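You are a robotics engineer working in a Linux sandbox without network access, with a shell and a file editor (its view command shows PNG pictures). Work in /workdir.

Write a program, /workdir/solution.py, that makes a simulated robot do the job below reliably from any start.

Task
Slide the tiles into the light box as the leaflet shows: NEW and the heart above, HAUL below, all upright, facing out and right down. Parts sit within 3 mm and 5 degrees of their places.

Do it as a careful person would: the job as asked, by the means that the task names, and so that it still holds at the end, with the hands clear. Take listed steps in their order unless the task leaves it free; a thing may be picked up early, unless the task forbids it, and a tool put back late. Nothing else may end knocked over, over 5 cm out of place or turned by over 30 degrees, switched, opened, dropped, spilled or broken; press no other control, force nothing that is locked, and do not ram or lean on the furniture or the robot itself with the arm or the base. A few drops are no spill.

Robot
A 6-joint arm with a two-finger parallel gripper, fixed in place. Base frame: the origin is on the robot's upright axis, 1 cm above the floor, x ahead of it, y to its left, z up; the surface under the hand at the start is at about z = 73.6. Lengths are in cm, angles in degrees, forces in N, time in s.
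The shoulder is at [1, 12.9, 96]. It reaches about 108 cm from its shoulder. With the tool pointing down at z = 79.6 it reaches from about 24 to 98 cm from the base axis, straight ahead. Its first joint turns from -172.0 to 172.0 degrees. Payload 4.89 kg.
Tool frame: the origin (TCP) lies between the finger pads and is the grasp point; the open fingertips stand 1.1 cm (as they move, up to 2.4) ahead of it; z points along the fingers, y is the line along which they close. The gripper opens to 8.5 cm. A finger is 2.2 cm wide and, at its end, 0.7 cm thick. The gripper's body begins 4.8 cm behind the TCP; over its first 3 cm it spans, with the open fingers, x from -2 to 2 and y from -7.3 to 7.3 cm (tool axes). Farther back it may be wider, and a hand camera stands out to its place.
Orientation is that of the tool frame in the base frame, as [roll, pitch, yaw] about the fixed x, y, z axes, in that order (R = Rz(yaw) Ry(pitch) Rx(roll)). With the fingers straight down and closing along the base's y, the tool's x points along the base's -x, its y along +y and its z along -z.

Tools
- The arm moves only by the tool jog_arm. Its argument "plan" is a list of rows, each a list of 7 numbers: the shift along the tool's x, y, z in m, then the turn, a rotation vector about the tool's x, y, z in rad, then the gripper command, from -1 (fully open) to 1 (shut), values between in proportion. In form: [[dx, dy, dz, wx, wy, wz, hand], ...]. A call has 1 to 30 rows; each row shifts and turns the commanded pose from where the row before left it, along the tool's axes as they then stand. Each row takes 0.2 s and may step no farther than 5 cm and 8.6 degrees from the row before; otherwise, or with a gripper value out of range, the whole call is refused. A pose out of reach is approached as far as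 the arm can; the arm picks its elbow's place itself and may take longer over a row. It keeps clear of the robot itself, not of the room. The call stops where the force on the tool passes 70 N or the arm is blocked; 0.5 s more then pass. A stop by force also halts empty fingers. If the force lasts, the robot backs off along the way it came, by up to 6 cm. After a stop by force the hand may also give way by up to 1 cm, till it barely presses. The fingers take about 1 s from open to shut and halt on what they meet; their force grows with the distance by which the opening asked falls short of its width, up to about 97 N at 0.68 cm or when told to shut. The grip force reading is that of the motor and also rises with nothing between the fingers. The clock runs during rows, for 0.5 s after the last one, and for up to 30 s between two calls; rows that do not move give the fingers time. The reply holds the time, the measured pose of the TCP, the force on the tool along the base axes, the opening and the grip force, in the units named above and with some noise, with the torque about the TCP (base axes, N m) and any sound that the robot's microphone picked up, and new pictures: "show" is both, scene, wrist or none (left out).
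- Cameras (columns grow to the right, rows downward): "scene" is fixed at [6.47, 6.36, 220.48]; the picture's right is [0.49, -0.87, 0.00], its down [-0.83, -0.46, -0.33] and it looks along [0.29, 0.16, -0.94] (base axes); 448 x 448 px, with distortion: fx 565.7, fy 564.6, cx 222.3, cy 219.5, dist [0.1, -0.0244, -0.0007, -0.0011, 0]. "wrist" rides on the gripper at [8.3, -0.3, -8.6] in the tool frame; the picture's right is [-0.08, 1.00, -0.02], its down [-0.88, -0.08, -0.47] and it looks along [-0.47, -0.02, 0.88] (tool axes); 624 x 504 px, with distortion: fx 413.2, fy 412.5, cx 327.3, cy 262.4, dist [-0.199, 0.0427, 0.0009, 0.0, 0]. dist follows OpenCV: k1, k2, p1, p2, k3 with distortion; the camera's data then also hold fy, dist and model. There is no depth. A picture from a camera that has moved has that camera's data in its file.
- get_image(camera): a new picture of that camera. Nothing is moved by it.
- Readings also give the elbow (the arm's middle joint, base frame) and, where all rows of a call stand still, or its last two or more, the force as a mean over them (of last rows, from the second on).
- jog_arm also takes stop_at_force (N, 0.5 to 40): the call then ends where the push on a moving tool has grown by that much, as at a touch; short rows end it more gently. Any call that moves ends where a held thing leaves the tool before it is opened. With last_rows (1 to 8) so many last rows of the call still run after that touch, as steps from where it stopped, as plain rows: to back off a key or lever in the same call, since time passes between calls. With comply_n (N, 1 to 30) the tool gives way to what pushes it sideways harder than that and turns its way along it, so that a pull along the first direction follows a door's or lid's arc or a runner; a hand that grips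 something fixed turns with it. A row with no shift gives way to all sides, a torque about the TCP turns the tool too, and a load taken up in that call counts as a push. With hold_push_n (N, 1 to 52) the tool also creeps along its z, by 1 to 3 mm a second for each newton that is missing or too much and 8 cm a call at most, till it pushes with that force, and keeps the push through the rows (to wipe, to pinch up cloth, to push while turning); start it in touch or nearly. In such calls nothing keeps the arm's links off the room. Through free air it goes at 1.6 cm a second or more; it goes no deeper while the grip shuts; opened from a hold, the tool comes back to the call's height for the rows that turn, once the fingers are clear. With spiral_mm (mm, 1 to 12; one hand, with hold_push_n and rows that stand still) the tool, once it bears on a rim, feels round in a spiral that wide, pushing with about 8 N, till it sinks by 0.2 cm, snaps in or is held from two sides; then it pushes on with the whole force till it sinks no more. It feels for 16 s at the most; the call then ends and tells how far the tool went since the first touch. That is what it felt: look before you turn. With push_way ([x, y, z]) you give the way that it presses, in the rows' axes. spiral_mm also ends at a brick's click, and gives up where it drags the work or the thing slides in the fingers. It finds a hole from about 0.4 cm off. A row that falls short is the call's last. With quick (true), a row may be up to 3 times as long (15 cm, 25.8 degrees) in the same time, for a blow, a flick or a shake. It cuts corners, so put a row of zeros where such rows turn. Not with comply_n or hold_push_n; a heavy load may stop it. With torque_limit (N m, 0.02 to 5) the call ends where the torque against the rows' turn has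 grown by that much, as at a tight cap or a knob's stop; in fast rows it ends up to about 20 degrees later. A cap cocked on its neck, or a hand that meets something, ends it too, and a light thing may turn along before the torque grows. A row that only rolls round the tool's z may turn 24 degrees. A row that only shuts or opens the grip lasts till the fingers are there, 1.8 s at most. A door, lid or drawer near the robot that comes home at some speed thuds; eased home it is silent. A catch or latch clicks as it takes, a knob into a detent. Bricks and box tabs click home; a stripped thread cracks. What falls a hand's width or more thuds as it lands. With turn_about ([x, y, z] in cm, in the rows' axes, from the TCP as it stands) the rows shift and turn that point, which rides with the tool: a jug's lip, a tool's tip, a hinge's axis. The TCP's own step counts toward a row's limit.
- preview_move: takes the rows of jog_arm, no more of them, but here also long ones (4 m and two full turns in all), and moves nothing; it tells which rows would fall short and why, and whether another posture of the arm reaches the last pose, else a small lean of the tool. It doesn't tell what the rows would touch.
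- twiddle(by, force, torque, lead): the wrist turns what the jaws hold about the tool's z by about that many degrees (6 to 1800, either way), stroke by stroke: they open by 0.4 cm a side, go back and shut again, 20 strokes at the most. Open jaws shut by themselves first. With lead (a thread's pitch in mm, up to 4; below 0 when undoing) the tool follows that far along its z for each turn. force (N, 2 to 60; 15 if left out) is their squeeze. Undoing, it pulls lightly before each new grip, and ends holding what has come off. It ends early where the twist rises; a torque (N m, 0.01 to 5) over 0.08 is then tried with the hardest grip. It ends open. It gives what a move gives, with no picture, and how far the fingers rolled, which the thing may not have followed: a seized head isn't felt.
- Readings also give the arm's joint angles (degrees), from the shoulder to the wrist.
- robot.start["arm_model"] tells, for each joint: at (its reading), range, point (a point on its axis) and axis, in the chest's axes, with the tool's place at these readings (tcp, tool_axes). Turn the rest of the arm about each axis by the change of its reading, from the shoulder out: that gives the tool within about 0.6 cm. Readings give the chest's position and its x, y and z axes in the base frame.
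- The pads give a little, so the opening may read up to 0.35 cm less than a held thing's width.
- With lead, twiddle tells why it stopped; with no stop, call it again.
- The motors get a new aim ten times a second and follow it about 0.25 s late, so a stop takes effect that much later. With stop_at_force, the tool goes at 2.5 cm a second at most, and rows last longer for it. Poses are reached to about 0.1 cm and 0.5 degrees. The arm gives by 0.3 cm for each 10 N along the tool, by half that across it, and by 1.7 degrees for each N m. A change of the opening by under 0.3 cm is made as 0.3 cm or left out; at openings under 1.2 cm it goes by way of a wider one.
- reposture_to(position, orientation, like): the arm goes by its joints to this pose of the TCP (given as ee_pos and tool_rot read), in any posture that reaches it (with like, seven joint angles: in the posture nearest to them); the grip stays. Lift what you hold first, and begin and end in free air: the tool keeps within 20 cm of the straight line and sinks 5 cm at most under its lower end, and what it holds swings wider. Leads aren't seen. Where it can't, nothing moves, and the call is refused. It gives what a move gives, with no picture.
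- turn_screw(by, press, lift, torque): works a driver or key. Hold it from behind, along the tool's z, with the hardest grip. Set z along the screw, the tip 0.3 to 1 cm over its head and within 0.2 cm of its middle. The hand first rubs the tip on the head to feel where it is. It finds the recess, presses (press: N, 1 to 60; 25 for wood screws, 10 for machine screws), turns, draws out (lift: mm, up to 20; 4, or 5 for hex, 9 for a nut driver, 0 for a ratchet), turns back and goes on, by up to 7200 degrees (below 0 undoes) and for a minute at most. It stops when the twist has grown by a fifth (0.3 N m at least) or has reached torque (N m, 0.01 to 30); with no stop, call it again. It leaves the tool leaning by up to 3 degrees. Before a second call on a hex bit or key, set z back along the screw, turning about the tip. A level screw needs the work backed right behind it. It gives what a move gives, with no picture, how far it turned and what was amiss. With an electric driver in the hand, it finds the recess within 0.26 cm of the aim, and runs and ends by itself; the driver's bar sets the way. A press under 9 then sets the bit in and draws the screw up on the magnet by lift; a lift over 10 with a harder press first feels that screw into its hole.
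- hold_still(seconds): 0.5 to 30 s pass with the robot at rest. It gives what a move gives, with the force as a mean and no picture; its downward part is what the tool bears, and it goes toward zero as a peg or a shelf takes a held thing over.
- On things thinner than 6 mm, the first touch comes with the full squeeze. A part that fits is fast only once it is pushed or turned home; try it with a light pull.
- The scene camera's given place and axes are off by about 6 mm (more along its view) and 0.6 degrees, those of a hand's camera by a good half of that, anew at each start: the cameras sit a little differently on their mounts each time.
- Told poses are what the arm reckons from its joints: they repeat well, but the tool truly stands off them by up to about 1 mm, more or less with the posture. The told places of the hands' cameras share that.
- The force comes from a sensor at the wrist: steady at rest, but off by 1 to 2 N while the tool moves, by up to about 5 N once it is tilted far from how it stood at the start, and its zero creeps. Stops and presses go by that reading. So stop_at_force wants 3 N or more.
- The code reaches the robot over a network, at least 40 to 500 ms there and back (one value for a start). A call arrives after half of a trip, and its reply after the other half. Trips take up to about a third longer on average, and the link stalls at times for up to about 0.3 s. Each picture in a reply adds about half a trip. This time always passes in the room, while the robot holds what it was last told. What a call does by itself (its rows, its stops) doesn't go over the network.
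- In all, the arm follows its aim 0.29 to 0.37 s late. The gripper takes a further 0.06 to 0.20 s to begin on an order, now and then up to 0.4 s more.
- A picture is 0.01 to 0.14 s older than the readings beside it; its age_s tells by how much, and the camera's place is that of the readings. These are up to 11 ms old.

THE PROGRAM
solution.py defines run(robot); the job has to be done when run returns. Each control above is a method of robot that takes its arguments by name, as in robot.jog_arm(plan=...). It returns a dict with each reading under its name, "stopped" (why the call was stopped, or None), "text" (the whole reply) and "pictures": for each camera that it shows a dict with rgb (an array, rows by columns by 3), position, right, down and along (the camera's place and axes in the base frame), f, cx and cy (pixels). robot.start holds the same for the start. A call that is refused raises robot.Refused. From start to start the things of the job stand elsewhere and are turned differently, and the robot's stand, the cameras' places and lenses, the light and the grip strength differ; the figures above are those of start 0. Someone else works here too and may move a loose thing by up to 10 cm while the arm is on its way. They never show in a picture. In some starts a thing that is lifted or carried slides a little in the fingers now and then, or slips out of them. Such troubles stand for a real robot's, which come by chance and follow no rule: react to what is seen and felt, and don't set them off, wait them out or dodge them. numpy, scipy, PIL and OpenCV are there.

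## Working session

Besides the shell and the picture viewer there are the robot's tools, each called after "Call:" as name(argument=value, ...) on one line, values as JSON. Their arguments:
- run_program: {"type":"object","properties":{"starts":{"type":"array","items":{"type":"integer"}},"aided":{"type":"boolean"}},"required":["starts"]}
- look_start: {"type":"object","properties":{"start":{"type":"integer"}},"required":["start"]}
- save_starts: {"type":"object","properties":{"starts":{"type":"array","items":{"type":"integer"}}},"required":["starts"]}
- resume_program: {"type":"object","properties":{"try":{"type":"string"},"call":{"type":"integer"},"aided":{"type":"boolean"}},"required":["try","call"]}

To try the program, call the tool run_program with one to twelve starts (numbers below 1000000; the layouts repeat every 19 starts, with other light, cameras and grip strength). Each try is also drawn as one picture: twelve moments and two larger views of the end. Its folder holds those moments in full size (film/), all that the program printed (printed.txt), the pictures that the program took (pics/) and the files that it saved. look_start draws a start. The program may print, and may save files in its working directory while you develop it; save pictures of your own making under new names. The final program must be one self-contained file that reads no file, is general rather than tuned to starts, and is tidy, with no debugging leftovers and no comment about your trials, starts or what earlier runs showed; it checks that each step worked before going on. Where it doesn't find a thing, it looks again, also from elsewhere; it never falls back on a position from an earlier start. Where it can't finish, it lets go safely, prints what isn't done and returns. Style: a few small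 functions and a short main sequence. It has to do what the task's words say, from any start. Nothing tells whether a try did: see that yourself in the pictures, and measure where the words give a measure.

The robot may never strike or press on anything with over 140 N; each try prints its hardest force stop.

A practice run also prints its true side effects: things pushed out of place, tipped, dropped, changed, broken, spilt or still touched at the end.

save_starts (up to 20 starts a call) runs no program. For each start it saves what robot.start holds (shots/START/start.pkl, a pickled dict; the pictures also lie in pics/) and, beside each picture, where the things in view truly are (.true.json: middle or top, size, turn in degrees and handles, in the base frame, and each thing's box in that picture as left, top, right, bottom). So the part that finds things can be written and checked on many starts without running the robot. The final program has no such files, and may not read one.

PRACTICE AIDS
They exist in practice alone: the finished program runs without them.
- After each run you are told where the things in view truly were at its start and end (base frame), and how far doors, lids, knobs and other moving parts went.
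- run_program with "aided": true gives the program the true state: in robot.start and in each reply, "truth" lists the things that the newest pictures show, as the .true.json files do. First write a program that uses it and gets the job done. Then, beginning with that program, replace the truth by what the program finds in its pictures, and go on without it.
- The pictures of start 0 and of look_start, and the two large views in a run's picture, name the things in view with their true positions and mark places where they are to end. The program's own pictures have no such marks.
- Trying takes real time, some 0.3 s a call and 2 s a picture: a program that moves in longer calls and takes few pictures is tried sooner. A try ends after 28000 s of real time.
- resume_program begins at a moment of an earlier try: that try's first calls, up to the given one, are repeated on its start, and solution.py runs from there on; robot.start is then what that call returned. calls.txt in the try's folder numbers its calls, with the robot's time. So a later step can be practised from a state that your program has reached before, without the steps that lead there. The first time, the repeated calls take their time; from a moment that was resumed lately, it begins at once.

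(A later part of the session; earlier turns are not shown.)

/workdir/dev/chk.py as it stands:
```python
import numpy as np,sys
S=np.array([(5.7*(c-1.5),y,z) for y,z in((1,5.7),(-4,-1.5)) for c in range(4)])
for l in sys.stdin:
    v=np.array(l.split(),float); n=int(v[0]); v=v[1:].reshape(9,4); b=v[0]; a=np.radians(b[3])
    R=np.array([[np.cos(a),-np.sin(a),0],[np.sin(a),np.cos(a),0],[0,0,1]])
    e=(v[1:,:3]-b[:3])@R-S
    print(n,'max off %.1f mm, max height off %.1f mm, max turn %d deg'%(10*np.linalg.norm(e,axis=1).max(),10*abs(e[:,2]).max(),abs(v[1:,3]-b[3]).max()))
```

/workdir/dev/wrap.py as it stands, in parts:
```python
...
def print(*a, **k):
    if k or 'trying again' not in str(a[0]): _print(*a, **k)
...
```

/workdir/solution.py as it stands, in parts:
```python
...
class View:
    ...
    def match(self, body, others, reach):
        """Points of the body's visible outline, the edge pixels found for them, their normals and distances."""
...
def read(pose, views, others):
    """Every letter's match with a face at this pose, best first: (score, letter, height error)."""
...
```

View /workdir/dev/ends028.png

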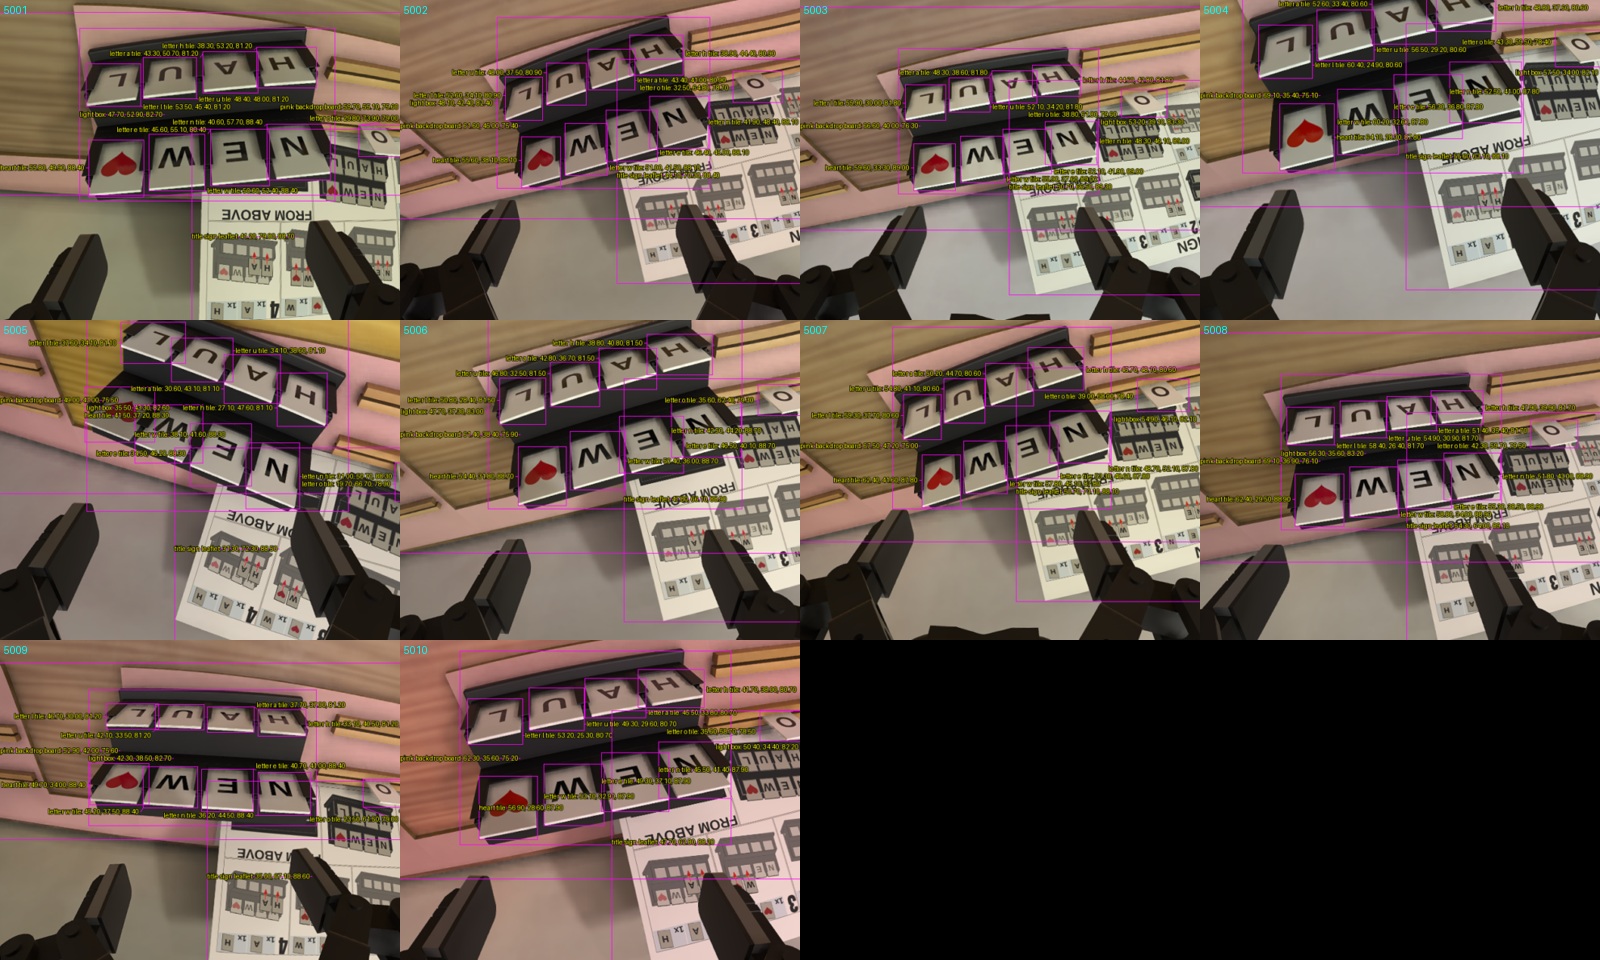

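Call:
run_program(starts=[5011,5012,5013,5014,5015,5016,5017,5018,5019], aided=false)

```text
start 5011: the program ran to its end; ended at 707 s after 310 calls; force stops 0; side effects: none; picture: runs/029_start5011/film.png
truly, at the start (base frame, cm): light box middle [52.7, 27.2, 82.3], turned -49.0 degrees; letter n tile middle [100.2, -2.3, 78.6], turned 133.0 degrees; letter e tile middle [87.5, -3.2, 78.6], turned -47.0 degrees; letter w tile middle [33.6, 58.0, 78.6], turned -47.0 degrees; heart tile middle [27.4, 52.2, 78.6], turned -47.0 degrees; letter h tile middle [32.8, 46.3, 78.6], turned -47.0 degrees; letter a tile middle [82.0, 2.7, 78.6], turned 133.0 degrees; letter u tile middle [42.7, 45.4, 78.6], turned 128.0 degrees; letter l tile middle [88.9, 6.7, 78.6], turned 124.0 degrees
truly, at the end (base frame, cm): light box middle [52.7, 27.2, 82.3], turned -49.0 degrees; letter n tile middle [47.8, 34.3, 88.0], turned -49.0 degrees; letter e tile middle [51.6, 30.0, 88.0], turned -48.0 degrees; letter w tile middle [55.4, 25.7, 88.0], turned -49.0 degrees; heart tile middle [59.2, 21.4, 88.0], turned -49.0 degrees; letter h tile middle [44.1, 30.9, 80.8], turned -49.0 degrees; letter a tile middle [47.8, 26.7, 80.8], turned -49.0 degrees; letter u tile middle [51.6, 22.4, 80.8], turned -49.0 degrees; letter l tile middle [55.4, 18.2, 80.8], turned -49.0 degrees; pink backdrop board middle [66.1, 29.5, 75.2], turned -47.0 degrees; title sign leaflet middle [51.1, 56.4, 88.2], turned -47.0 degrees; letter o tile middle [39.0, 52.1, 78.6], turned -47.0 degrees
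All tiles are seated.

start 5012: the program ran to its end; ended at 1053 s after 498 calls; force stops 0; side effects: none; picture: runs/029_start5012/film.png
truly, at the start (base frame, cm): light box middle [49.6, 32.5, 83.6], turned -49.0 degrees; letter n tile middle [23.6, 65.8, 80.0], turned -39.0 degrees; letter e tile middle [36.1, 55.8, 80.0], turned 141.0 degrees; letter w tile middle [79.5, 18.1, 80.0], turned 141.0 degrees; heart tile middle [18.3, 59.2, 80.0], turned 141.0 degrees; letter h tile middle [24.5, 54.2, 80.0], turned -39.0 degrees; letter a tile middle [83.6, 24.5, 80.0], turned -20.0 degrees; letter u tile middle [98.3, 15.8, 80.0], turned -39.0 degrees; letter l tile middle [84.4, 11.1, 80.0], turned 134.0 degrees; letter o tile middle [29.8, 60.8, 80.0], turned -39.0 degrees; title sign leaflet middle [41.1, 66.8, 89.7], turned -39.0 degrees
truly, at the end (base frame, cm): light box middle [49.6, 32.5, 83.6], turned -49.0 degrees; letter n tile middle [44.9, 39.6, 89.4], turned -49.0 degrees; letter e tile middle [48.6, 35.3, 89.3], turned -49.0 degrees; letter w tile middle [52.3, 31.0, 89.3], turned -49.0 degrees; heart tile middle [56.0, 26.7, 89.2], turned -49.0 degrees; letter h tile middle [41.0, 36.4, 82.2], turned -49.0 degrees; letter a tile middle [44.8, 32.0, 82.1], turned -49.0 degrees; letter u tile middle [48.5, 27.7, 82.1], turned -49.0 degrees; letter l tile middle [52.2, 23.4, 82.0], turned -49.0 degrees; pink backdrop board middle [59.9, 42.3, 76.6], turned -39.0 degrees; title sign leaflet middle [41.1, 66.8, 89.7], turned -39.0 degrees; letter o tile middle [29.8, 60.8, 80.0], turned -39.0 degrees
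heart: the tile is not in the fingers; trying again.
heart: the tile is not in the fingers; trying again.
heart: the tile is not in the fingers; trying again.
All tiles are seated.

start 5013: the program ran to its end; ended at 686 s after 315 calls; force stops 0; side effects: none; picture: runs/029_start5013/film.png
truly, at the start (base frame, cm): light box middle [52.6, 30.4, 82.6], turned -47.0 degrees; letter n tile middle [81.8, 3.2, 78.9], turned -48.0 degrees; letter e tile middle [34.2, 59.3, 78.9], turned 132.0 degrees; letter w tile middle [27.9, 53.6, 78.9], turned -48.0 degrees; heart tile middle [86.0, -4.0, 78.9], turned 134.0 degrees; letter h tile middle [97.2, -1.9, 78.9], turned 127.0 degrees; letter a tile middle [31.2, 46.1, 78.9], turned -63.0 degrees; letter u tile middle [44.9, 47.4, 78.9], turned 132.0 degrees; letter l tile middle [89.2, 9.9, 78.9], turned 132.0 degrees; white carton front bottom flap middle [42.0, 41.5, 148.0], turned to 0.0 degrees (shut 90.0, open 0.0); letter o tile middle [39.5, 53.3, 78.9], turned -48.0 degrees; white carton right bottom flap middle [55.1, 27.4, 148.4], turned to -0.0 degrees (shut 90.0, open 0.0); white carton left bottom flap middle [41.7, 42.3, 148.8], turned to 0.0 degrees (shut 90.0, open 0.0); white carton back bottom flap middle [54.2, 27.7, 149.1], turned to 0.0 degrees (shut 90.0, open 0.0); title sign leaflet middle [51.7, 57.5, 88.5], turned -48.0 degrees; white carton middle [48.9, 47.6, 148.0], turned -48.0 degrees
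truly, at the end (base frame, cm): light box middle [52.5, 30.3, 82.6], turned -47.0 degrees; letter n tile middle [47.4, 37.3, 88.3], turned -47.0 degrees; letter e tile middle [51.3, 33.0, 88.3], turned -47.0 degrees; letter w tile middle [55.2, 28.8, 88.3], turned -47.0 degrees; heart tile middle [59.1, 24.7, 88.3], turned -47.0 degrees; letter h tile middle [43.7, 33.9, 81.1], turned -47.0 degrees; letter a tile middle [47.6, 29.6, 81.1], turned -47.0 degrees; letter u tile middle [51.5, 25.4, 81.1], turned -47.0 degrees; letter l tile middle [55.4, 21.2, 81.1], turned -47.0 degrees; pink backdrop board middle [66.2, 30.3, 75.5], turned -48.0 degrees; title sign leaflet middle [51.7, 57.5, 88.5], turned -48.0 degrees; letter o tile middle [39.5, 53.3, 78.9], turned -48.0 degrees
truly, parts that move: white carton front bottom flap turns from 90 (shut) to 0 (open) degrees: 0 at the start, 0 to 0 on the way, 0 at the end; white carton right bottom flap turns from 90 (shut) to 0 (open) degrees: -0 at the start, -0 to -0 on the way, -0 at the end; white carton left bottom flap turns from 90 (shut) to 0 (open) degrees: 0 at the start, 0 to 0 on the way, 0 at the end; white carton back bottom flap turns from 90 (shut) to 0 (open) degrees: 0 at the start, 0 to 0 on the way, 0 at the end; white carton back wall turns from 90 (shut) to 0 (open) degrees: 178 at the start, 178 to 178 on the way, 178 at the end; white carton left wall turns from 90 (shut) to 0 (open) degrees: 2 at the start, 2 to 2 on the way, 2 at the end; top sink unit drawer slides from 0 (shut) to 475 (open) mm: 0 at the start, 0 to 0 on the way, 0 at the end
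All tiles are seated.

start 5014: the program ran to its end; ended at 679 s after 329 calls; force stops 0; side effects: none; picture: runs/029_start5014/film.png
truly, at the start (base frame, cm): light box middle [58.2, 42.2, 81.6], turned -126.0 degrees; letter n tile middle [28.7, 78.7, 78.1], turned 138.0 degrees; letter e tile middle [23.1, 72.4, 78.1], turned 138.0 degrees; letter w tile middle [88.8, 35.6, 78.1], turned 138.0 degrees; heart tile middle [87.0, 21.3, 78.1], turned -44.0 degrees; letter h tile middle [100.7, 24.9, 78.1], turned -42.0 degrees; letter a tile middle [82.2, 28.2, 78.1], turned 138.0 degrees; letter u tile middle [29.0, 67.0, 78.1], turned -42.0 degrees; letter l tile middle [40.7, 68.0, 78.1], turned -42.0 degrees; letter o tile middle [34.7, 73.4, 78.1], turned -42.0 degrees
truly, at the end (base frame, cm): light box middle [58.0, 42.1, 81.6], turned -127.0 degrees; letter n tile middle [63.9, 48.3, 87.5], turned -127.0 degrees; letter e tile middle [60.5, 43.7, 87.4], turned -127.0 degrees; letter w tile middle [57.1, 39.1, 87.3], turned -127.0 degrees; heart tile middle [53.7, 34.6, 87.2], turned -127.0 degrees; letter h tile middle [59.9, 51.4, 80.3], turned -127.0 degrees; letter a tile middle [56.5, 46.9, 80.2], turned -127.0 degrees; letter u tile middle [53.1, 42.3, 80.1], turned -127.0 degrees; letter l tile middle [49.6, 37.7, 80.0], turned -127.0 degrees; pink backdrop board middle [63.8, 53.4, 74.7], turned -42.0 degrees; title sign leaflet middle [46.3, 78.8, 87.7], turned -42.0 degrees; letter o tile middle [34.7, 73.4, 78.1], turned -42.0 degrees
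truly, parts that move: white carton right bottom flap turns from 90 (shut) to 0 (open) degrees: -0 at the start, -0 to -0 on the way, -0 at the end; white carton back bottom flap turns from 90 (shut) to 0 (open) degrees: 0 at the start, 0 to 0 on the way, 0 at the end; white carton front bottom flap turns from 90 (shut) to 0 (open) degrees: 0 at the start, 0 to 0 on the way, 0 at the end; white carton left bottom flap turns from 90 (shut) to 0 (open) degrees: 0 at the start, 0 to 0 on the way, 0 at the end
heart: the tile is not in the fingers; trying again.
All tiles are seated.

start 5015: the program ran to its end; ended at 669 s after 314 calls; force stops 0; side effects: none; picture: runs/029_start5015/film.png
truly, at the start (base frame, cm): light box middle [40.2, 35.1, 82.9], turned -49.0 degrees; letter n tile middle [75.2, 28.2, 79.3], turned -39.0 degrees; letter e tile middle [11.7, 66.1, 79.3], turned 136.0 degrees; letter w tile middle [87.4, 15.9, 79.3], turned 146.0 degrees; heart tile middle [8.3, 60.6, 79.3], turned 141.0 degrees; letter h tile middle [69.0, 20.4, 79.3], turned -39.0 degrees; letter a tile middle [75.2, 15.4, 79.3], turned 141.0 degrees; letter u tile middle [13.8, 56.2, 79.3], turned 141.0 degrees; letter l tile middle [25.3, 57.9, 79.3], turned 141.0 degrees; pink backdrop board middle [49.2, 44.5, 76.0], turned -39.0 degrees
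truly, at the end (base frame, cm): light box middle [40.1, 35.1, 82.9], turned -49.0 degrees; letter n tile middle [35.3, 42.1, 88.7], turned -49.0 degrees; letter e tile middle [39.1, 37.8, 88.7], turned -49.0 degrees; letter w tile middle [42.8, 33.6, 88.6], turned -49.0 degrees; heart tile middle [46.5, 29.3, 88.5], turned -49.0 degrees; letter h tile middle [31.5, 38.9, 81.6], turned -49.0 degrees; letter a tile middle [35.2, 34.6, 81.5], turned -49.0 degrees; letter u tile middle [38.9, 30.3, 81.4], turned -49.0 degrees; letter l tile middle [42.7, 26.0, 81.4], turned -49.0 degrees; pink backdrop board middle [49.2, 44.5, 76.0], turned -39.0 degrees; title sign leaflet middle [30.3, 68.9, 89.0], turned -39.0 degrees; letter o tile middle [19.1, 62.9, 79.3], turned -39.0 degrees
All tiles are seated.

start 5016: the program ran to its end; ended at 632 s after 305 calls; force stops 0; side effects: none; picture: runs/029_start5016/film.png
truly, at the start (base frame, cm): light box middle [50.0, 36.2, 81.7], turned -35.0 degrees; letter n tile middle [86.4, 5.2, 78.0], turned 136.0 degrees; letter e tile middle [80.7, 10.8, 78.0], turned -44.0 degrees; letter w tile middle [99.1, 6.7, 78.0], turned 136.0 degrees; heart tile middle [39.1, 50.6, 78.0], turned -28.0 degrees; letter h tile middle [29.7, 63.7, 78.0], turned -44.0 degrees; letter a tile middle [23.7, 57.6, 78.0], turned -44.0 degrees; letter u tile middle [29.4, 52.0, 78.0], turned -44.0 degrees; letter l tile middle [86.0, 15.6, 78.0], turned -52.0 degrees; letter t tile middle [92.1, -0.4, 78.0], turned -44.0 degrees
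truly, at the end (base frame, cm): light box middle [49.8, 36.2, 81.7], turned -36.0 degrees; letter n tile middle [43.5, 42.1, 87.4], turned -36.0 degrees; letter e tile middle [48.1, 38.7, 87.4], turned -36.0 degrees; letter w tile middle [52.7, 35.4, 87.4], turned -36.0 degrees; heart tile middle [57.4, 32.0, 87.4], turned -36.0 degrees; letter h tile middle [40.5, 38.0, 80.2], turned -36.0 degrees; letter a tile middle [45.2, 34.6, 80.2], turned -36.0 degrees; letter u tile middle [49.8, 31.3, 80.2], turned -36.0 degrees; letter l tile middle [54.5, 27.9, 80.2], turned -36.0 degrees; pink backdrop board middle [63.5, 36.8, 74.7], turned -44.0 degrees; title sign leaflet middle [47.2, 63.0, 87.7], turned -44.0 degrees; letter o tile middle [35.4, 58.1, 78.0], turned -44.0 degrees
truly, parts that move: white carton right bottom flap turns from 90 (shut) to 0 (open) degrees: -0 at the start, -0 to -0 on the way, -0 at the end; white carton back bottom flap turns from 90 (shut) to 0 (open) degrees: 0 at the start, 0 to 0 on the way, 0 at the end; white carton front bottom flap turns from 90 (shut) to 0 (open) degrees: 0 at the start, 0 to 0 on the way, 0 at the end; white carton left bottom flap turns from 90 (shut) to 0 (open) degrees: 0 at the start, 0 to 0 on the way, 0 at the end; white carton left wall turns from 90 (shut) to 0 (open) degrees: 2 at the start, 2 to 2 on the way, 2 at the end
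All tiles are seated.

start 5017: the program ran to its end; ended at 681 s after 310 calls; force stops 0; side effects: none; picture: runs/029_start5017/film.png
truly, at the start (base frame, cm): light box middle [53.3, 23.3, 82.2], turned -47.0 degrees; letter n tile middle [85.5, -9.3, 78.5], turned 129.0 degrees; letter e tile middle [28.8, 49.6, 78.5], turned -51.0 degrees; letter w tile middle [35.4, 55.0, 78.5], turned 129.0 degrees; heart tile middle [96.5, -9.6, 78.5], turned -53.0 degrees; letter h tile middle [45.5, 42.6, 78.5], turned 129.0 degrees; letter a tile middle [31.3, 42.6, 78.5], turned -34.0 degrees; letter u tile middle [88.2, 3.3, 78.5], turned 129.0 degrees; letter l tile middle [80.0, -6.0, 78.5], turned -43.0 degrees; pink backdrop board middle [66.1, 24.6, 75.1], turned -51.0 degrees
truly, at the end (base frame, cm): light box middle [53.3, 23.3, 82.2], turned -47.0 degrees; letter n tile middle [48.2, 30.3, 87.9], turned -47.0 degrees; letter e tile middle [52.1, 26.1, 87.9], turned -47.0 degrees; letter w tile middle [56.0, 22.0, 87.9], turned -47.0 degrees; heart tile middle [59.9, 17.7, 87.9], turned -47.0 degrees; letter h tile middle [44.5, 26.9, 80.7], turned -47.0 degrees; letter a tile middle [48.5, 22.6, 80.7], turned -47.0 degrees; letter u tile middle [52.4, 18.5, 80.7], turned -47.0 degrees; letter l tile middle [56.3, 14.3, 80.7], turned -47.0 degrees; pink backdrop board middle [66.1, 24.6, 75.1], turned -51.0 degrees; title sign leaflet middle [52.7, 52.4, 88.2], turned -51.0 degrees; letter o tile middle [40.4, 48.8, 78.5], turned -51.0 degrees
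All tiles are seated.

start 5018: the program ran to its end; ended at 695 s after 308 calls; force stops 0; side effects: none; picture: runs/029_start5018/film.png
truly, at the start (base frame, cm): light box middle [42.2, 45.9, 81.9], turned -43.0 degrees; letter n tile middle [31.1, 63.7, 78.2], turned 140.0 degrees; letter e tile middle [80.6, 33.4, 78.2], turned -39.0 degrees; letter w tile middle [93.0, 23.2, 78.2], turned 141.0 degrees; heart tile middle [74.3, 25.7, 78.2], turned -39.0 degrees; letter h tile middle [16.6, 72.8, 78.2], turned -52.0 degrees; letter a tile middle [13.4, 67.3, 78.2], turned -39.0 degrees; letter u tile middle [19.6, 62.2, 78.2], turned -39.0 degrees; letter l tile middle [79.2, 18.8, 78.2], turned 143.0 degrees
truly, at the end (base frame, cm): light box middle [42.2, 45.9, 81.9], turned -43.0 degrees; letter n tile middle [36.6, 52.5, 87.6], turned -43.0 degrees; letter e tile middle [40.8, 48.6, 87.6], turned -43.0 degrees; letter w tile middle [45.0, 44.7, 87.6], turned -43.0 degrees; heart tile middle [49.2, 40.8, 87.6], turned -43.0 degrees; letter h tile middle [33.2, 48.8, 80.4], turned -43.0 degrees; letter a tile middle [37.4, 44.9, 80.4], turned -43.0 degrees; letter u tile middle [41.6, 41.0, 80.4], turned -43.0 degrees; letter l tile middle [45.8, 37.2, 80.4], turned -43.0 degrees; pink backdrop board middle [54.8, 50.0, 74.8], turned -39.0 degrees; title sign leaflet middle [36.3, 74.7, 87.9], turned -39.0 degrees; letter o tile middle [25.0, 68.8, 78.2], turned -39.0 degrees
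truly, parts that move: white carton right bottom flap turns from 90 (shut) to 0 (open) degrees: -0 at the start, -0 to -0 on the way, -0 at the end; white carton back bottom flap turns from 90 (shut) to 0 (open) degrees: 0 at the start, 0 to 0 on the way, 0 at the end; white carton front bottom flap turns from 90 (shut) to 0 (open) degrees: 0 at the start, 0 to 0 on the way, 0 at the end; white carton left bottom flap turns from 90 (shut) to 0 (open) degrees: 0 at the start, 0 to 0 on the way, 0 at the end
All tiles are seated.

start 5019: the program ran to its end; ended at 608 s after 309 calls; force stops 0; side effects: none; picture: runs/029_start5019/film.png
truly, at the start (base frame, cm): light box middle [48.4, 37.3, 83.0], turned -49.0 degrees; letter n tile middle [83.1, 17.9, 79.3], turned -49.0 degrees; letter e tile middle [75.6, 11.3, 79.3], turned -49.0 degrees; letter w tile middle [25.6, 54.4, 79.3], turned -67.0 degrees; heart tile middle [93.7, 5.9, 79.3], turned -49.0 degrees; letter h tile middle [38.5, 53.7, 79.3], turned 129.0 degrees; letter a tile middle [80.9, 5.3, 79.3], turned 131.0 degrees; letter u tile middle [28.5, 67.8, 79.3], turned 131.0 degrees; letter l tile middle [20.4, 60.8, 79.3], turned 139.0 degrees; pink backdrop board middle [60.3, 38.5, 75.9], turned -49.0 degrees
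truly, at the end (base frame, cm): light box middle [48.4, 37.1, 83.0], turned -49.0 degrees; letter n tile middle [43.5, 44.3, 88.7], turned -49.0 degrees; letter e tile middle [47.2, 40.0, 88.7], turned -49.0 degrees; letter w tile middle [51.0, 35.7, 88.7], turned -49.0 degrees; heart tile middle [54.7, 31.4, 88.7], turned -49.0 degrees; letter h tile middle [39.7, 41.0, 81.5], turned -49.0 degrees; letter a tile middle [43.5, 36.6, 81.5], turned -49.0 degrees; letter u tile middle [47.2, 32.3, 81.5], turned -49.0 degrees; letter l tile middle [51.0, 28.0, 81.5], turned -49.0 degrees; pink backdrop board middle [60.3, 38.5, 75.9], turned -49.0 degrees; title sign leaflet middle [45.9, 65.8, 89.0], turned -49.0 degrees; letter o tile middle [33.8, 61.8, 79.3], turned -49.0 degrees
All tiles are seated.
```

```bash
cd /workdir && python3 dev/chk.py <<'E'
5011 52.7 27.2 82.3 -49 47.8 34.3 88.0 -49 51.6 30.0 88.0 -48 55.4 25.7 88.0 -49 59.2 21.4 88.0 -49 44.1 30.9 80.8 -49 47.8 26.7 80.8 -49 51.6 22.4 80.8 -49 55.4 18.2 80.8 -49
5012 49.6 32.5 83.6 -49 44.9 39.6 89.4 -49 48.6 35.3 89.3 -49 52.3 31.0 89.3 -49 56.0 26.7 89.2 -49 41.0 36.4 82.2 -49 44.8 32.0 82.1 -49 48.5 27.7 82.1 -49 52.2 23.4 82.0 -49
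5013 52.5 30.3 82.6 -47 47.4 37.3 88.3 -47 51.3 33.0 88.3 -47 55.2 28.8 88.3 -47 59.1 24.7 88.3 -47 43.7 33.9 81.1 -47 47.6 29.6 81.1 -47 51.5 25.4 81.1 -47 55.4 21.2 81.1 -47
5014 58.0 42.1 81.6 -127 63.9 48.3 87.5 -127 60.5 43.7 87.4 -127 57.1 39.1 87.3 -127 53.7 34.6 87.2 -127 59.9 51.4 80.3 -127 56.5 46.9 80.2 -127 53.1 42.3 80.1 -127 49.6 37.7 80.0 -127
5015 40.1 35.1 82.9 -49 35.3 42.1 88.7 -49 39.1 37.8 88.7 -49 42.8 33.6 88.6 -49 46.5 29.3 88.5 -49 31.5 38.9 81.6 -49 35.2 34.6 81.5 -49 38.9 30.3 81.4 -49 42.7 26.0 81.4 -49
5016 49.8 36.2 81.7 -36 43.5 42.1 87.4 -36 48.1 38.7 87.4 -36 52.7 35.4 87.4 -36 57.4 32.0 87.4 -36 40.5 38.0 80.2 -36 45.2 34.6 80.2 -36 49.8 31.3 80.2 -36 54.5 27.9 80.2 -36
5017 53.3 23.3 82.2 -47 48.2 30.3 87.9 -47 52.1 26.1 87.9 -47 56.0 22.0 87.9 -47 59.9 17.7 87.9 -47 44.5 26.9 80.7 -47 48.5 22.6 80.7 -47 52.4 18.5 80.7 -47 56.3 14.3 80.7 -47
5018 42.2 45.9 81.9 -43 36.6 52.5 87.6 -43 40.8 48.6 87.6 -43 45.0 44.7 87.6 -43 49.2 40.8 87.6 -43 33.2 48.8 80.4 -43 37.4 44.9 80.4 -43 41.6 41.0 80.4 -43 45.8 37.2 80.4 -43
5019 48.4 37.1 83.0 -49 43.5 44.3 88.7 -49 47.2 40.0 88.7 -49 51.0 35.7 88.7 -49 54.7 31.4 88.7 -49 39.7 41.0 81.5 -49 43.5 36.6 81.5 -49 47.2 32.3 81.5 -49 51.0 28.0 81.5 -49
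E
python3 - <<'E'
from PIL import Image, ImageDraw
import glob
ds=sorted(glob.glob('/workdir/runs/029_*')); W=Image.new('RGB',(3*450,3*360))
for i,d in enumerate(ds):
    f=sorted(glob.glob(d+'/pics/*_wrist.png'))[-1]
    im=Image.open(f).convert('RGB').rotate(180).resize((450,360)); ImageDraw.Draw(im).text((4,4),d[-4:],fill='cyan'); W.paste(im,(i%3*450,i//3*360))
W.save('/workdir/dev/ends029.png')
E
cmp solution.py runs/029_start5019/solution.py && echo same file; grep -nE "open\(|truth|pickle|sleep" solution.py; grep -c "not in the fingers" runs/02[89]_*/printed.txt | grep -v ':0'; python3 -m pyflakes solution.py 2>&1 | head
```

```text
5011 max off 1.4 mm, max height off 0.0 mm, max turn 1 deg
5012 max off 1.8 mm, max height off 1.0 mm, max turn 0 deg
5013 max off 1.2 mm, max height off 0.0 mm, max turn 0 deg
5014 max off 2.2 mm, max height off 2.0 mm, max turn 0 deg
5015 max off 2.0 mm, max height off 2.0 mm, max turn 0 deg
5016 max off 1.4 mm, max height off 0.0 mm, max turn 0 deg
5017 max off 1.1 mm, max height off 0.0 mm, max turn 0 deg
5018 max off 0.9 mm, max height off 0.0 mm, max turn 0 deg
5019 max off 1.3 mm, max height off 0.0 mm, max turn 0 deg
same file
runs/028_start5001/printed.txt:2
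runs/028_start5005/printed.txt:1
runs/028_start5008/printed.txt:2
runs/028_start5009/printed.txt:1
runs/029_start5012/printed.txt:3
runs/029_start5014/printed.txt:1
python3.13: No module named pyflakes
```

View /workdir/dev/ends029.png

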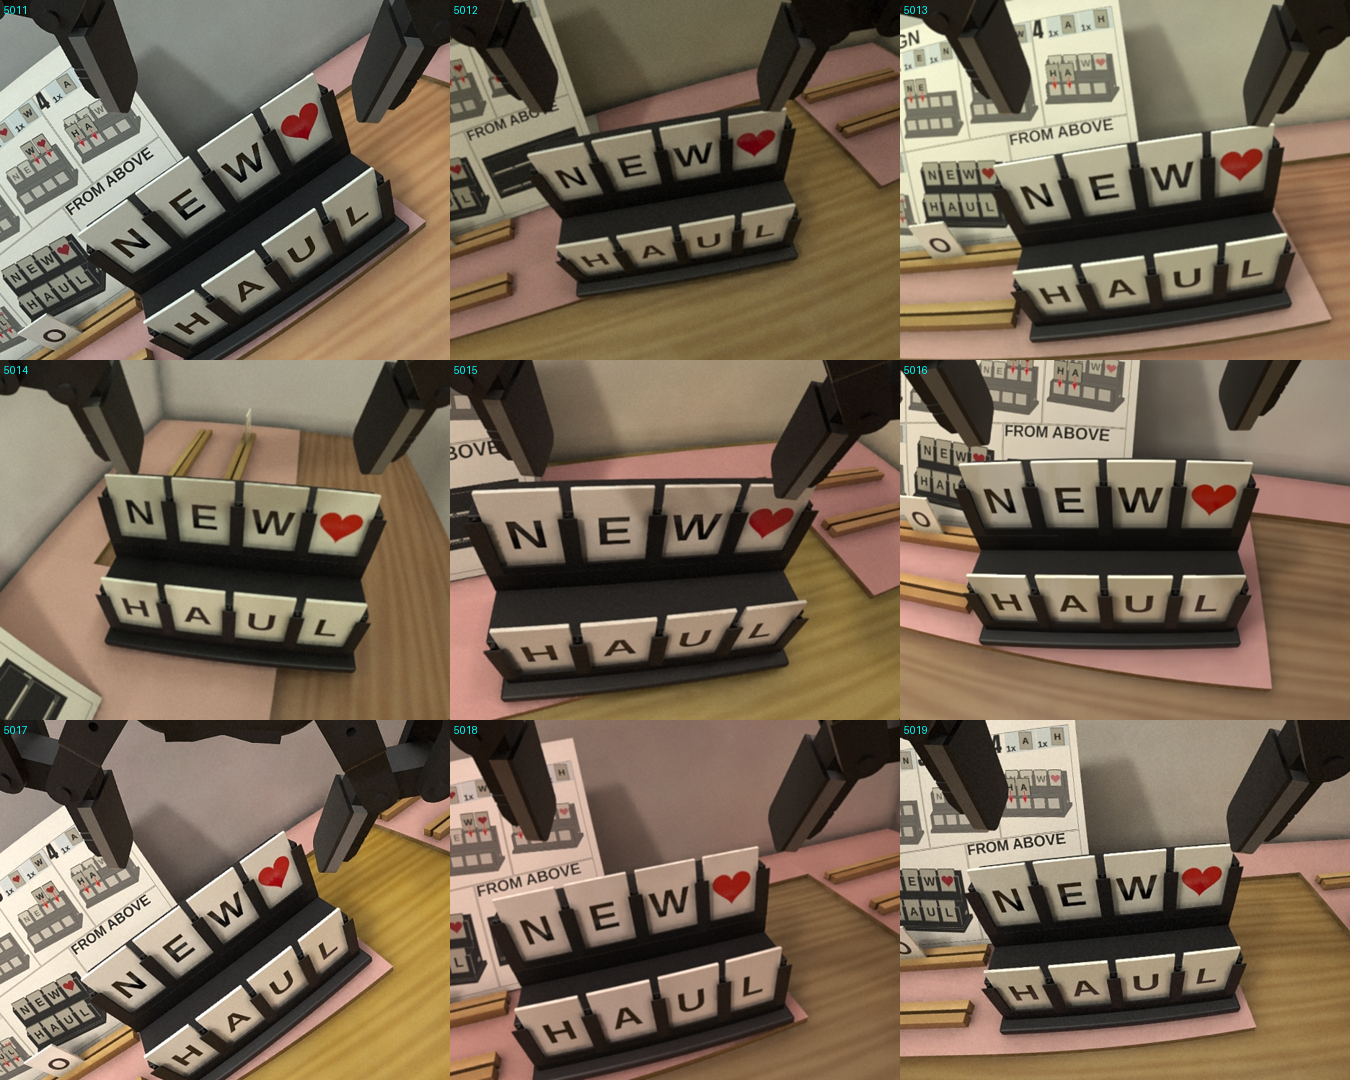

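```bash
cd /workdir && head -5 runs/028_start5001/calls.txt | cut -c1-250; for s in 028_start5001 028_start5005 028_start5008 028_start5009 029_start5012 029_start5014; do echo == $s; grep -nE "left|thud|slip" runs/$s/calls.txt | cut -c1-220; done
```

```text
1 2.5 s jog_arm
2 3.8 s jog_arm
3 4.0 s get_image
4 5.9 s jog_arm
5 7.2 s jog_arm
== 028_start5001
== 028_start5005
== 028_start5008
== 028_start5009
== 029_start5012
== 029_start5014
```

```bash
cd /workdir && cmp solution.py runs/029_start5019/solution.py && cmp solution.py runs/028_start5001/solution.py && echo same file && python3 - <<'E'
from PIL import Image, ImageDraw
import glob,re
# the looks after a loss: four pictures in a row followed by a long computation
runs='028_start5001 028_start5005 028_start5008 028_start5009 029_start5012 029_start5014'.split()
out=[]
for r in runs:
    c=[l.split() for l in open('runs/%s/calls.txt'%r) if re.match(r'\d+ [\d.]+ s',l)]
    c=[(int(x[0]),float(x[1]),x[3]) for x in c]
    n=open('runs/%s/printed.txt'%r).read().count('not in the fingers')
    g=sorted([(b[1]-a[1],a[0]) for a,b in zip(c,c[1:]) if a[2]=='get_image' and a[0]>55],reverse=True)[:n]
    print(r,g)
    out+=[(r,k) for _,k in sorted(g,key=lambda x:x[1])]
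W=Image.new('RGB',(4*400,3*320))
for i,(r,k) in enumerate(out):
    f=glob.glob('runs/%s/pics/%03d_wrist.png'%(r,k))
    if not f: print('no picture',r,k); continue
    im=Image.open(f[0]).convert('RGB').resize((400,320)); ImageDraw.Draw(im).text((4,4),'%s call %d'%(r[-4:],k),fill='cyan'); W.paste(im,(i%4*400,i//4*320))
W.save('dev/slips.png')
E
```

```text
same file
028_start5001 [(13.299999999999955, 140), (11.5, 186)]
028_start5005 [(8.599999999999994, 78)]
028_start5008 [(18.0, 329), (16.899999999999977, 374)]
028_start5009 [(16.80000000000001, 143)]
029_start5012 [(33.80000000000001, 177), (18.800000000000068, 220), (11.900000000000091, 312)]
029_start5014 [(8.099999999999966, 115)]
no picture 028_start5001 140
no picture 028_start5001 186
no picture 028_start5005 78
no picture 028_start5008 374
no picture 028_start5009 143
no picture 029_start5012 177
no picture 029_start5012 220
no picture 029_start5012 312
no picture 029_start5014 115
```

View /workdir/dev/slips.png

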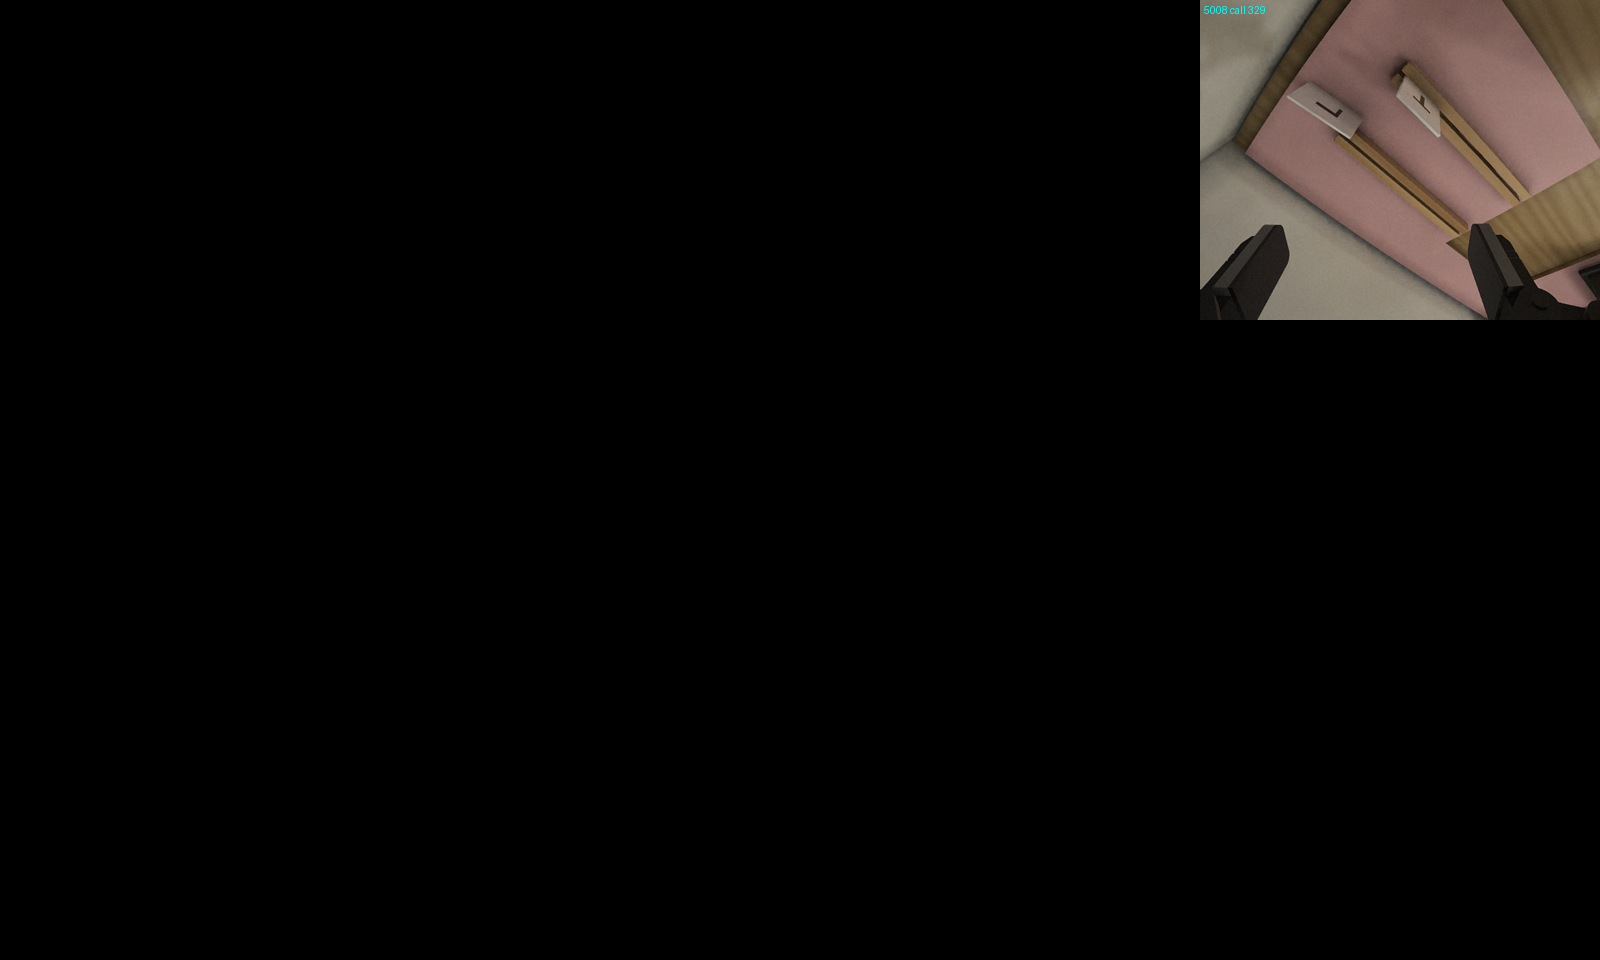

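```bash
cd /workdir && python3 - <<'E'
from PIL import Image, ImageDraw
import glob,os
ev=[('028_start5001',140),('028_start5001',186),('028_start5005',78),('028_start5008',329),('028_start5008',374),('028_start5009',143),('029_start5012',177),('029_start5012',220),('029_start5012',312),('029_start5014',115)]
W=Image.new('RGB',(4*400,3*320))
for i,(r,k) in enumerate(ev):
    calls=[int(l.split()[0]) for l in open('runs/%s/calls.txt'%r) if 'get_image' in l]
    fs=sorted(glob.glob('runs/%s/pics/*_wrist.png'%r))[1:]
    print(r,k,len(calls),len(fs),calls[-1],os.path.basename(fs[-1]))
    f=fs[calls.index(k)] if len(fs)==len(calls) else min(fs,key=lambda f:abs(int(os.path.basename(f)[:3])-k))
    im=Image.open(f).convert('RGB').resize((400,320)); ImageDraw.Draw(im).text((4,4),'%s call %d %s'%(r[-4:],k,os.path.basename(f)),fill='cyan'); W.paste(im,(i%4*400,i//4*320))
W.save('dev/slips2.png')
E
```

```text
028_start5001 140 97 97 465 508_wrist.png
028_start5001 186 97 97 465 508_wrist.png
028_start5005 78 70 70 337 376_wrist.png
028_start5008 329 89 89 433 475_wrist.png
028_start5008 374 89 89 433 475_wrist.png
028_start5009 143 76 76 368 406_wrist.png
029_start5012 177 100 100 497 540_wrist.png
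029_start5012 220 100 100 497 540_wrist.png
029_start5012 312 100 100 497 540_wrist.png
029_start5014 115 68 68 328 363_wrist.png
```

View /workdir/dev/slips2.png

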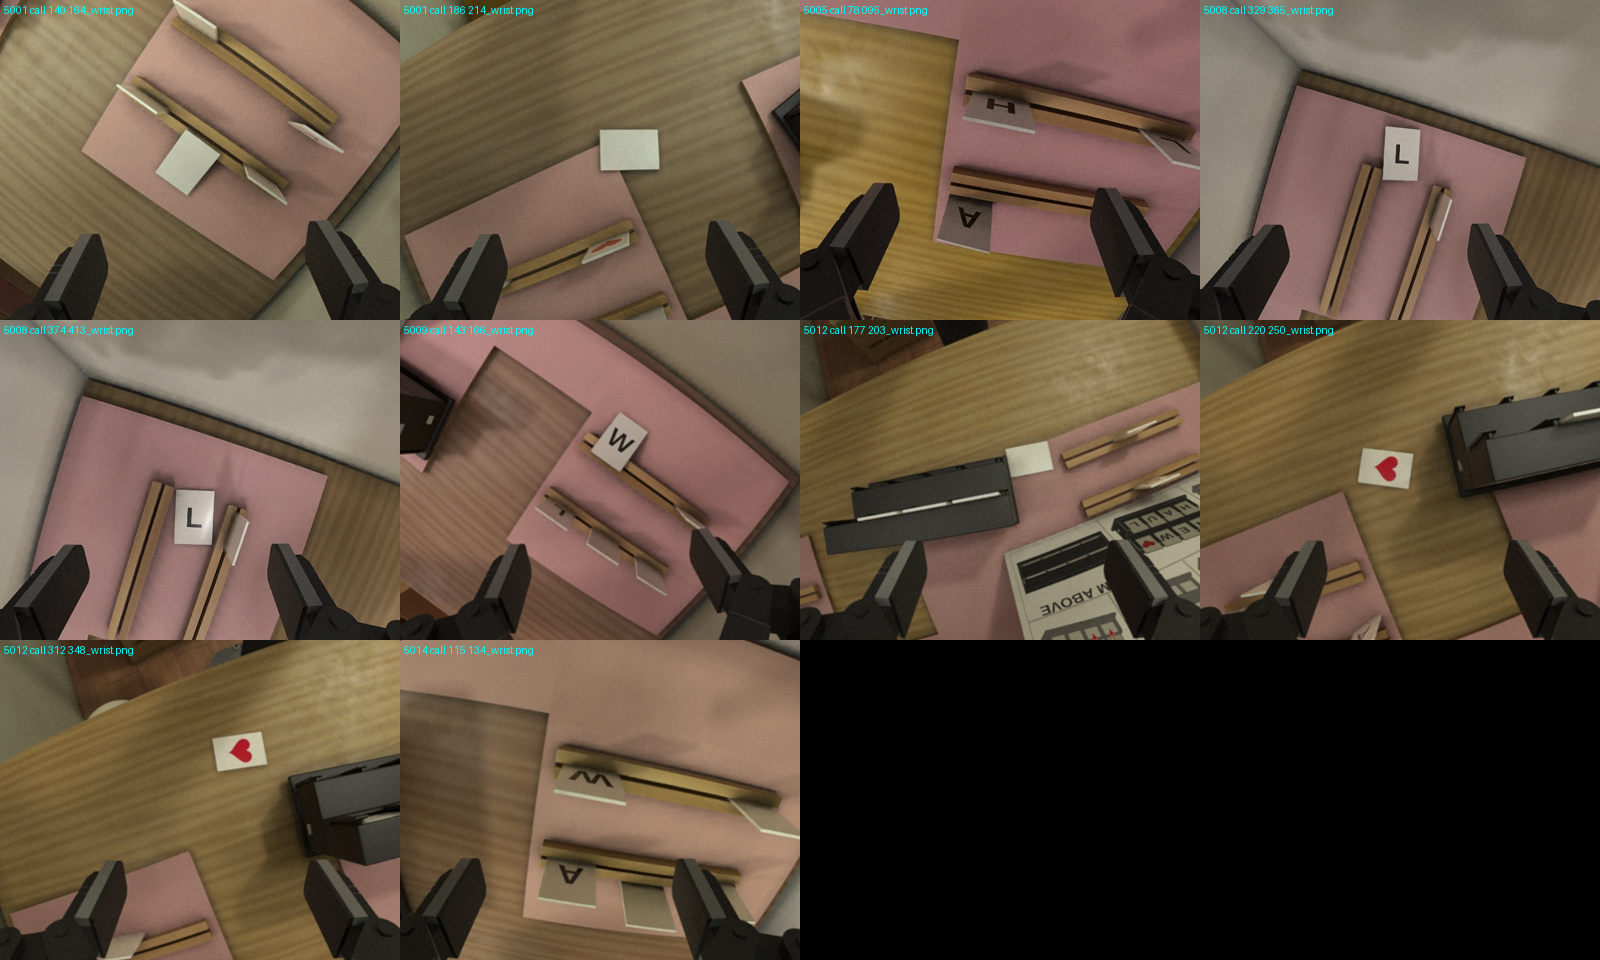

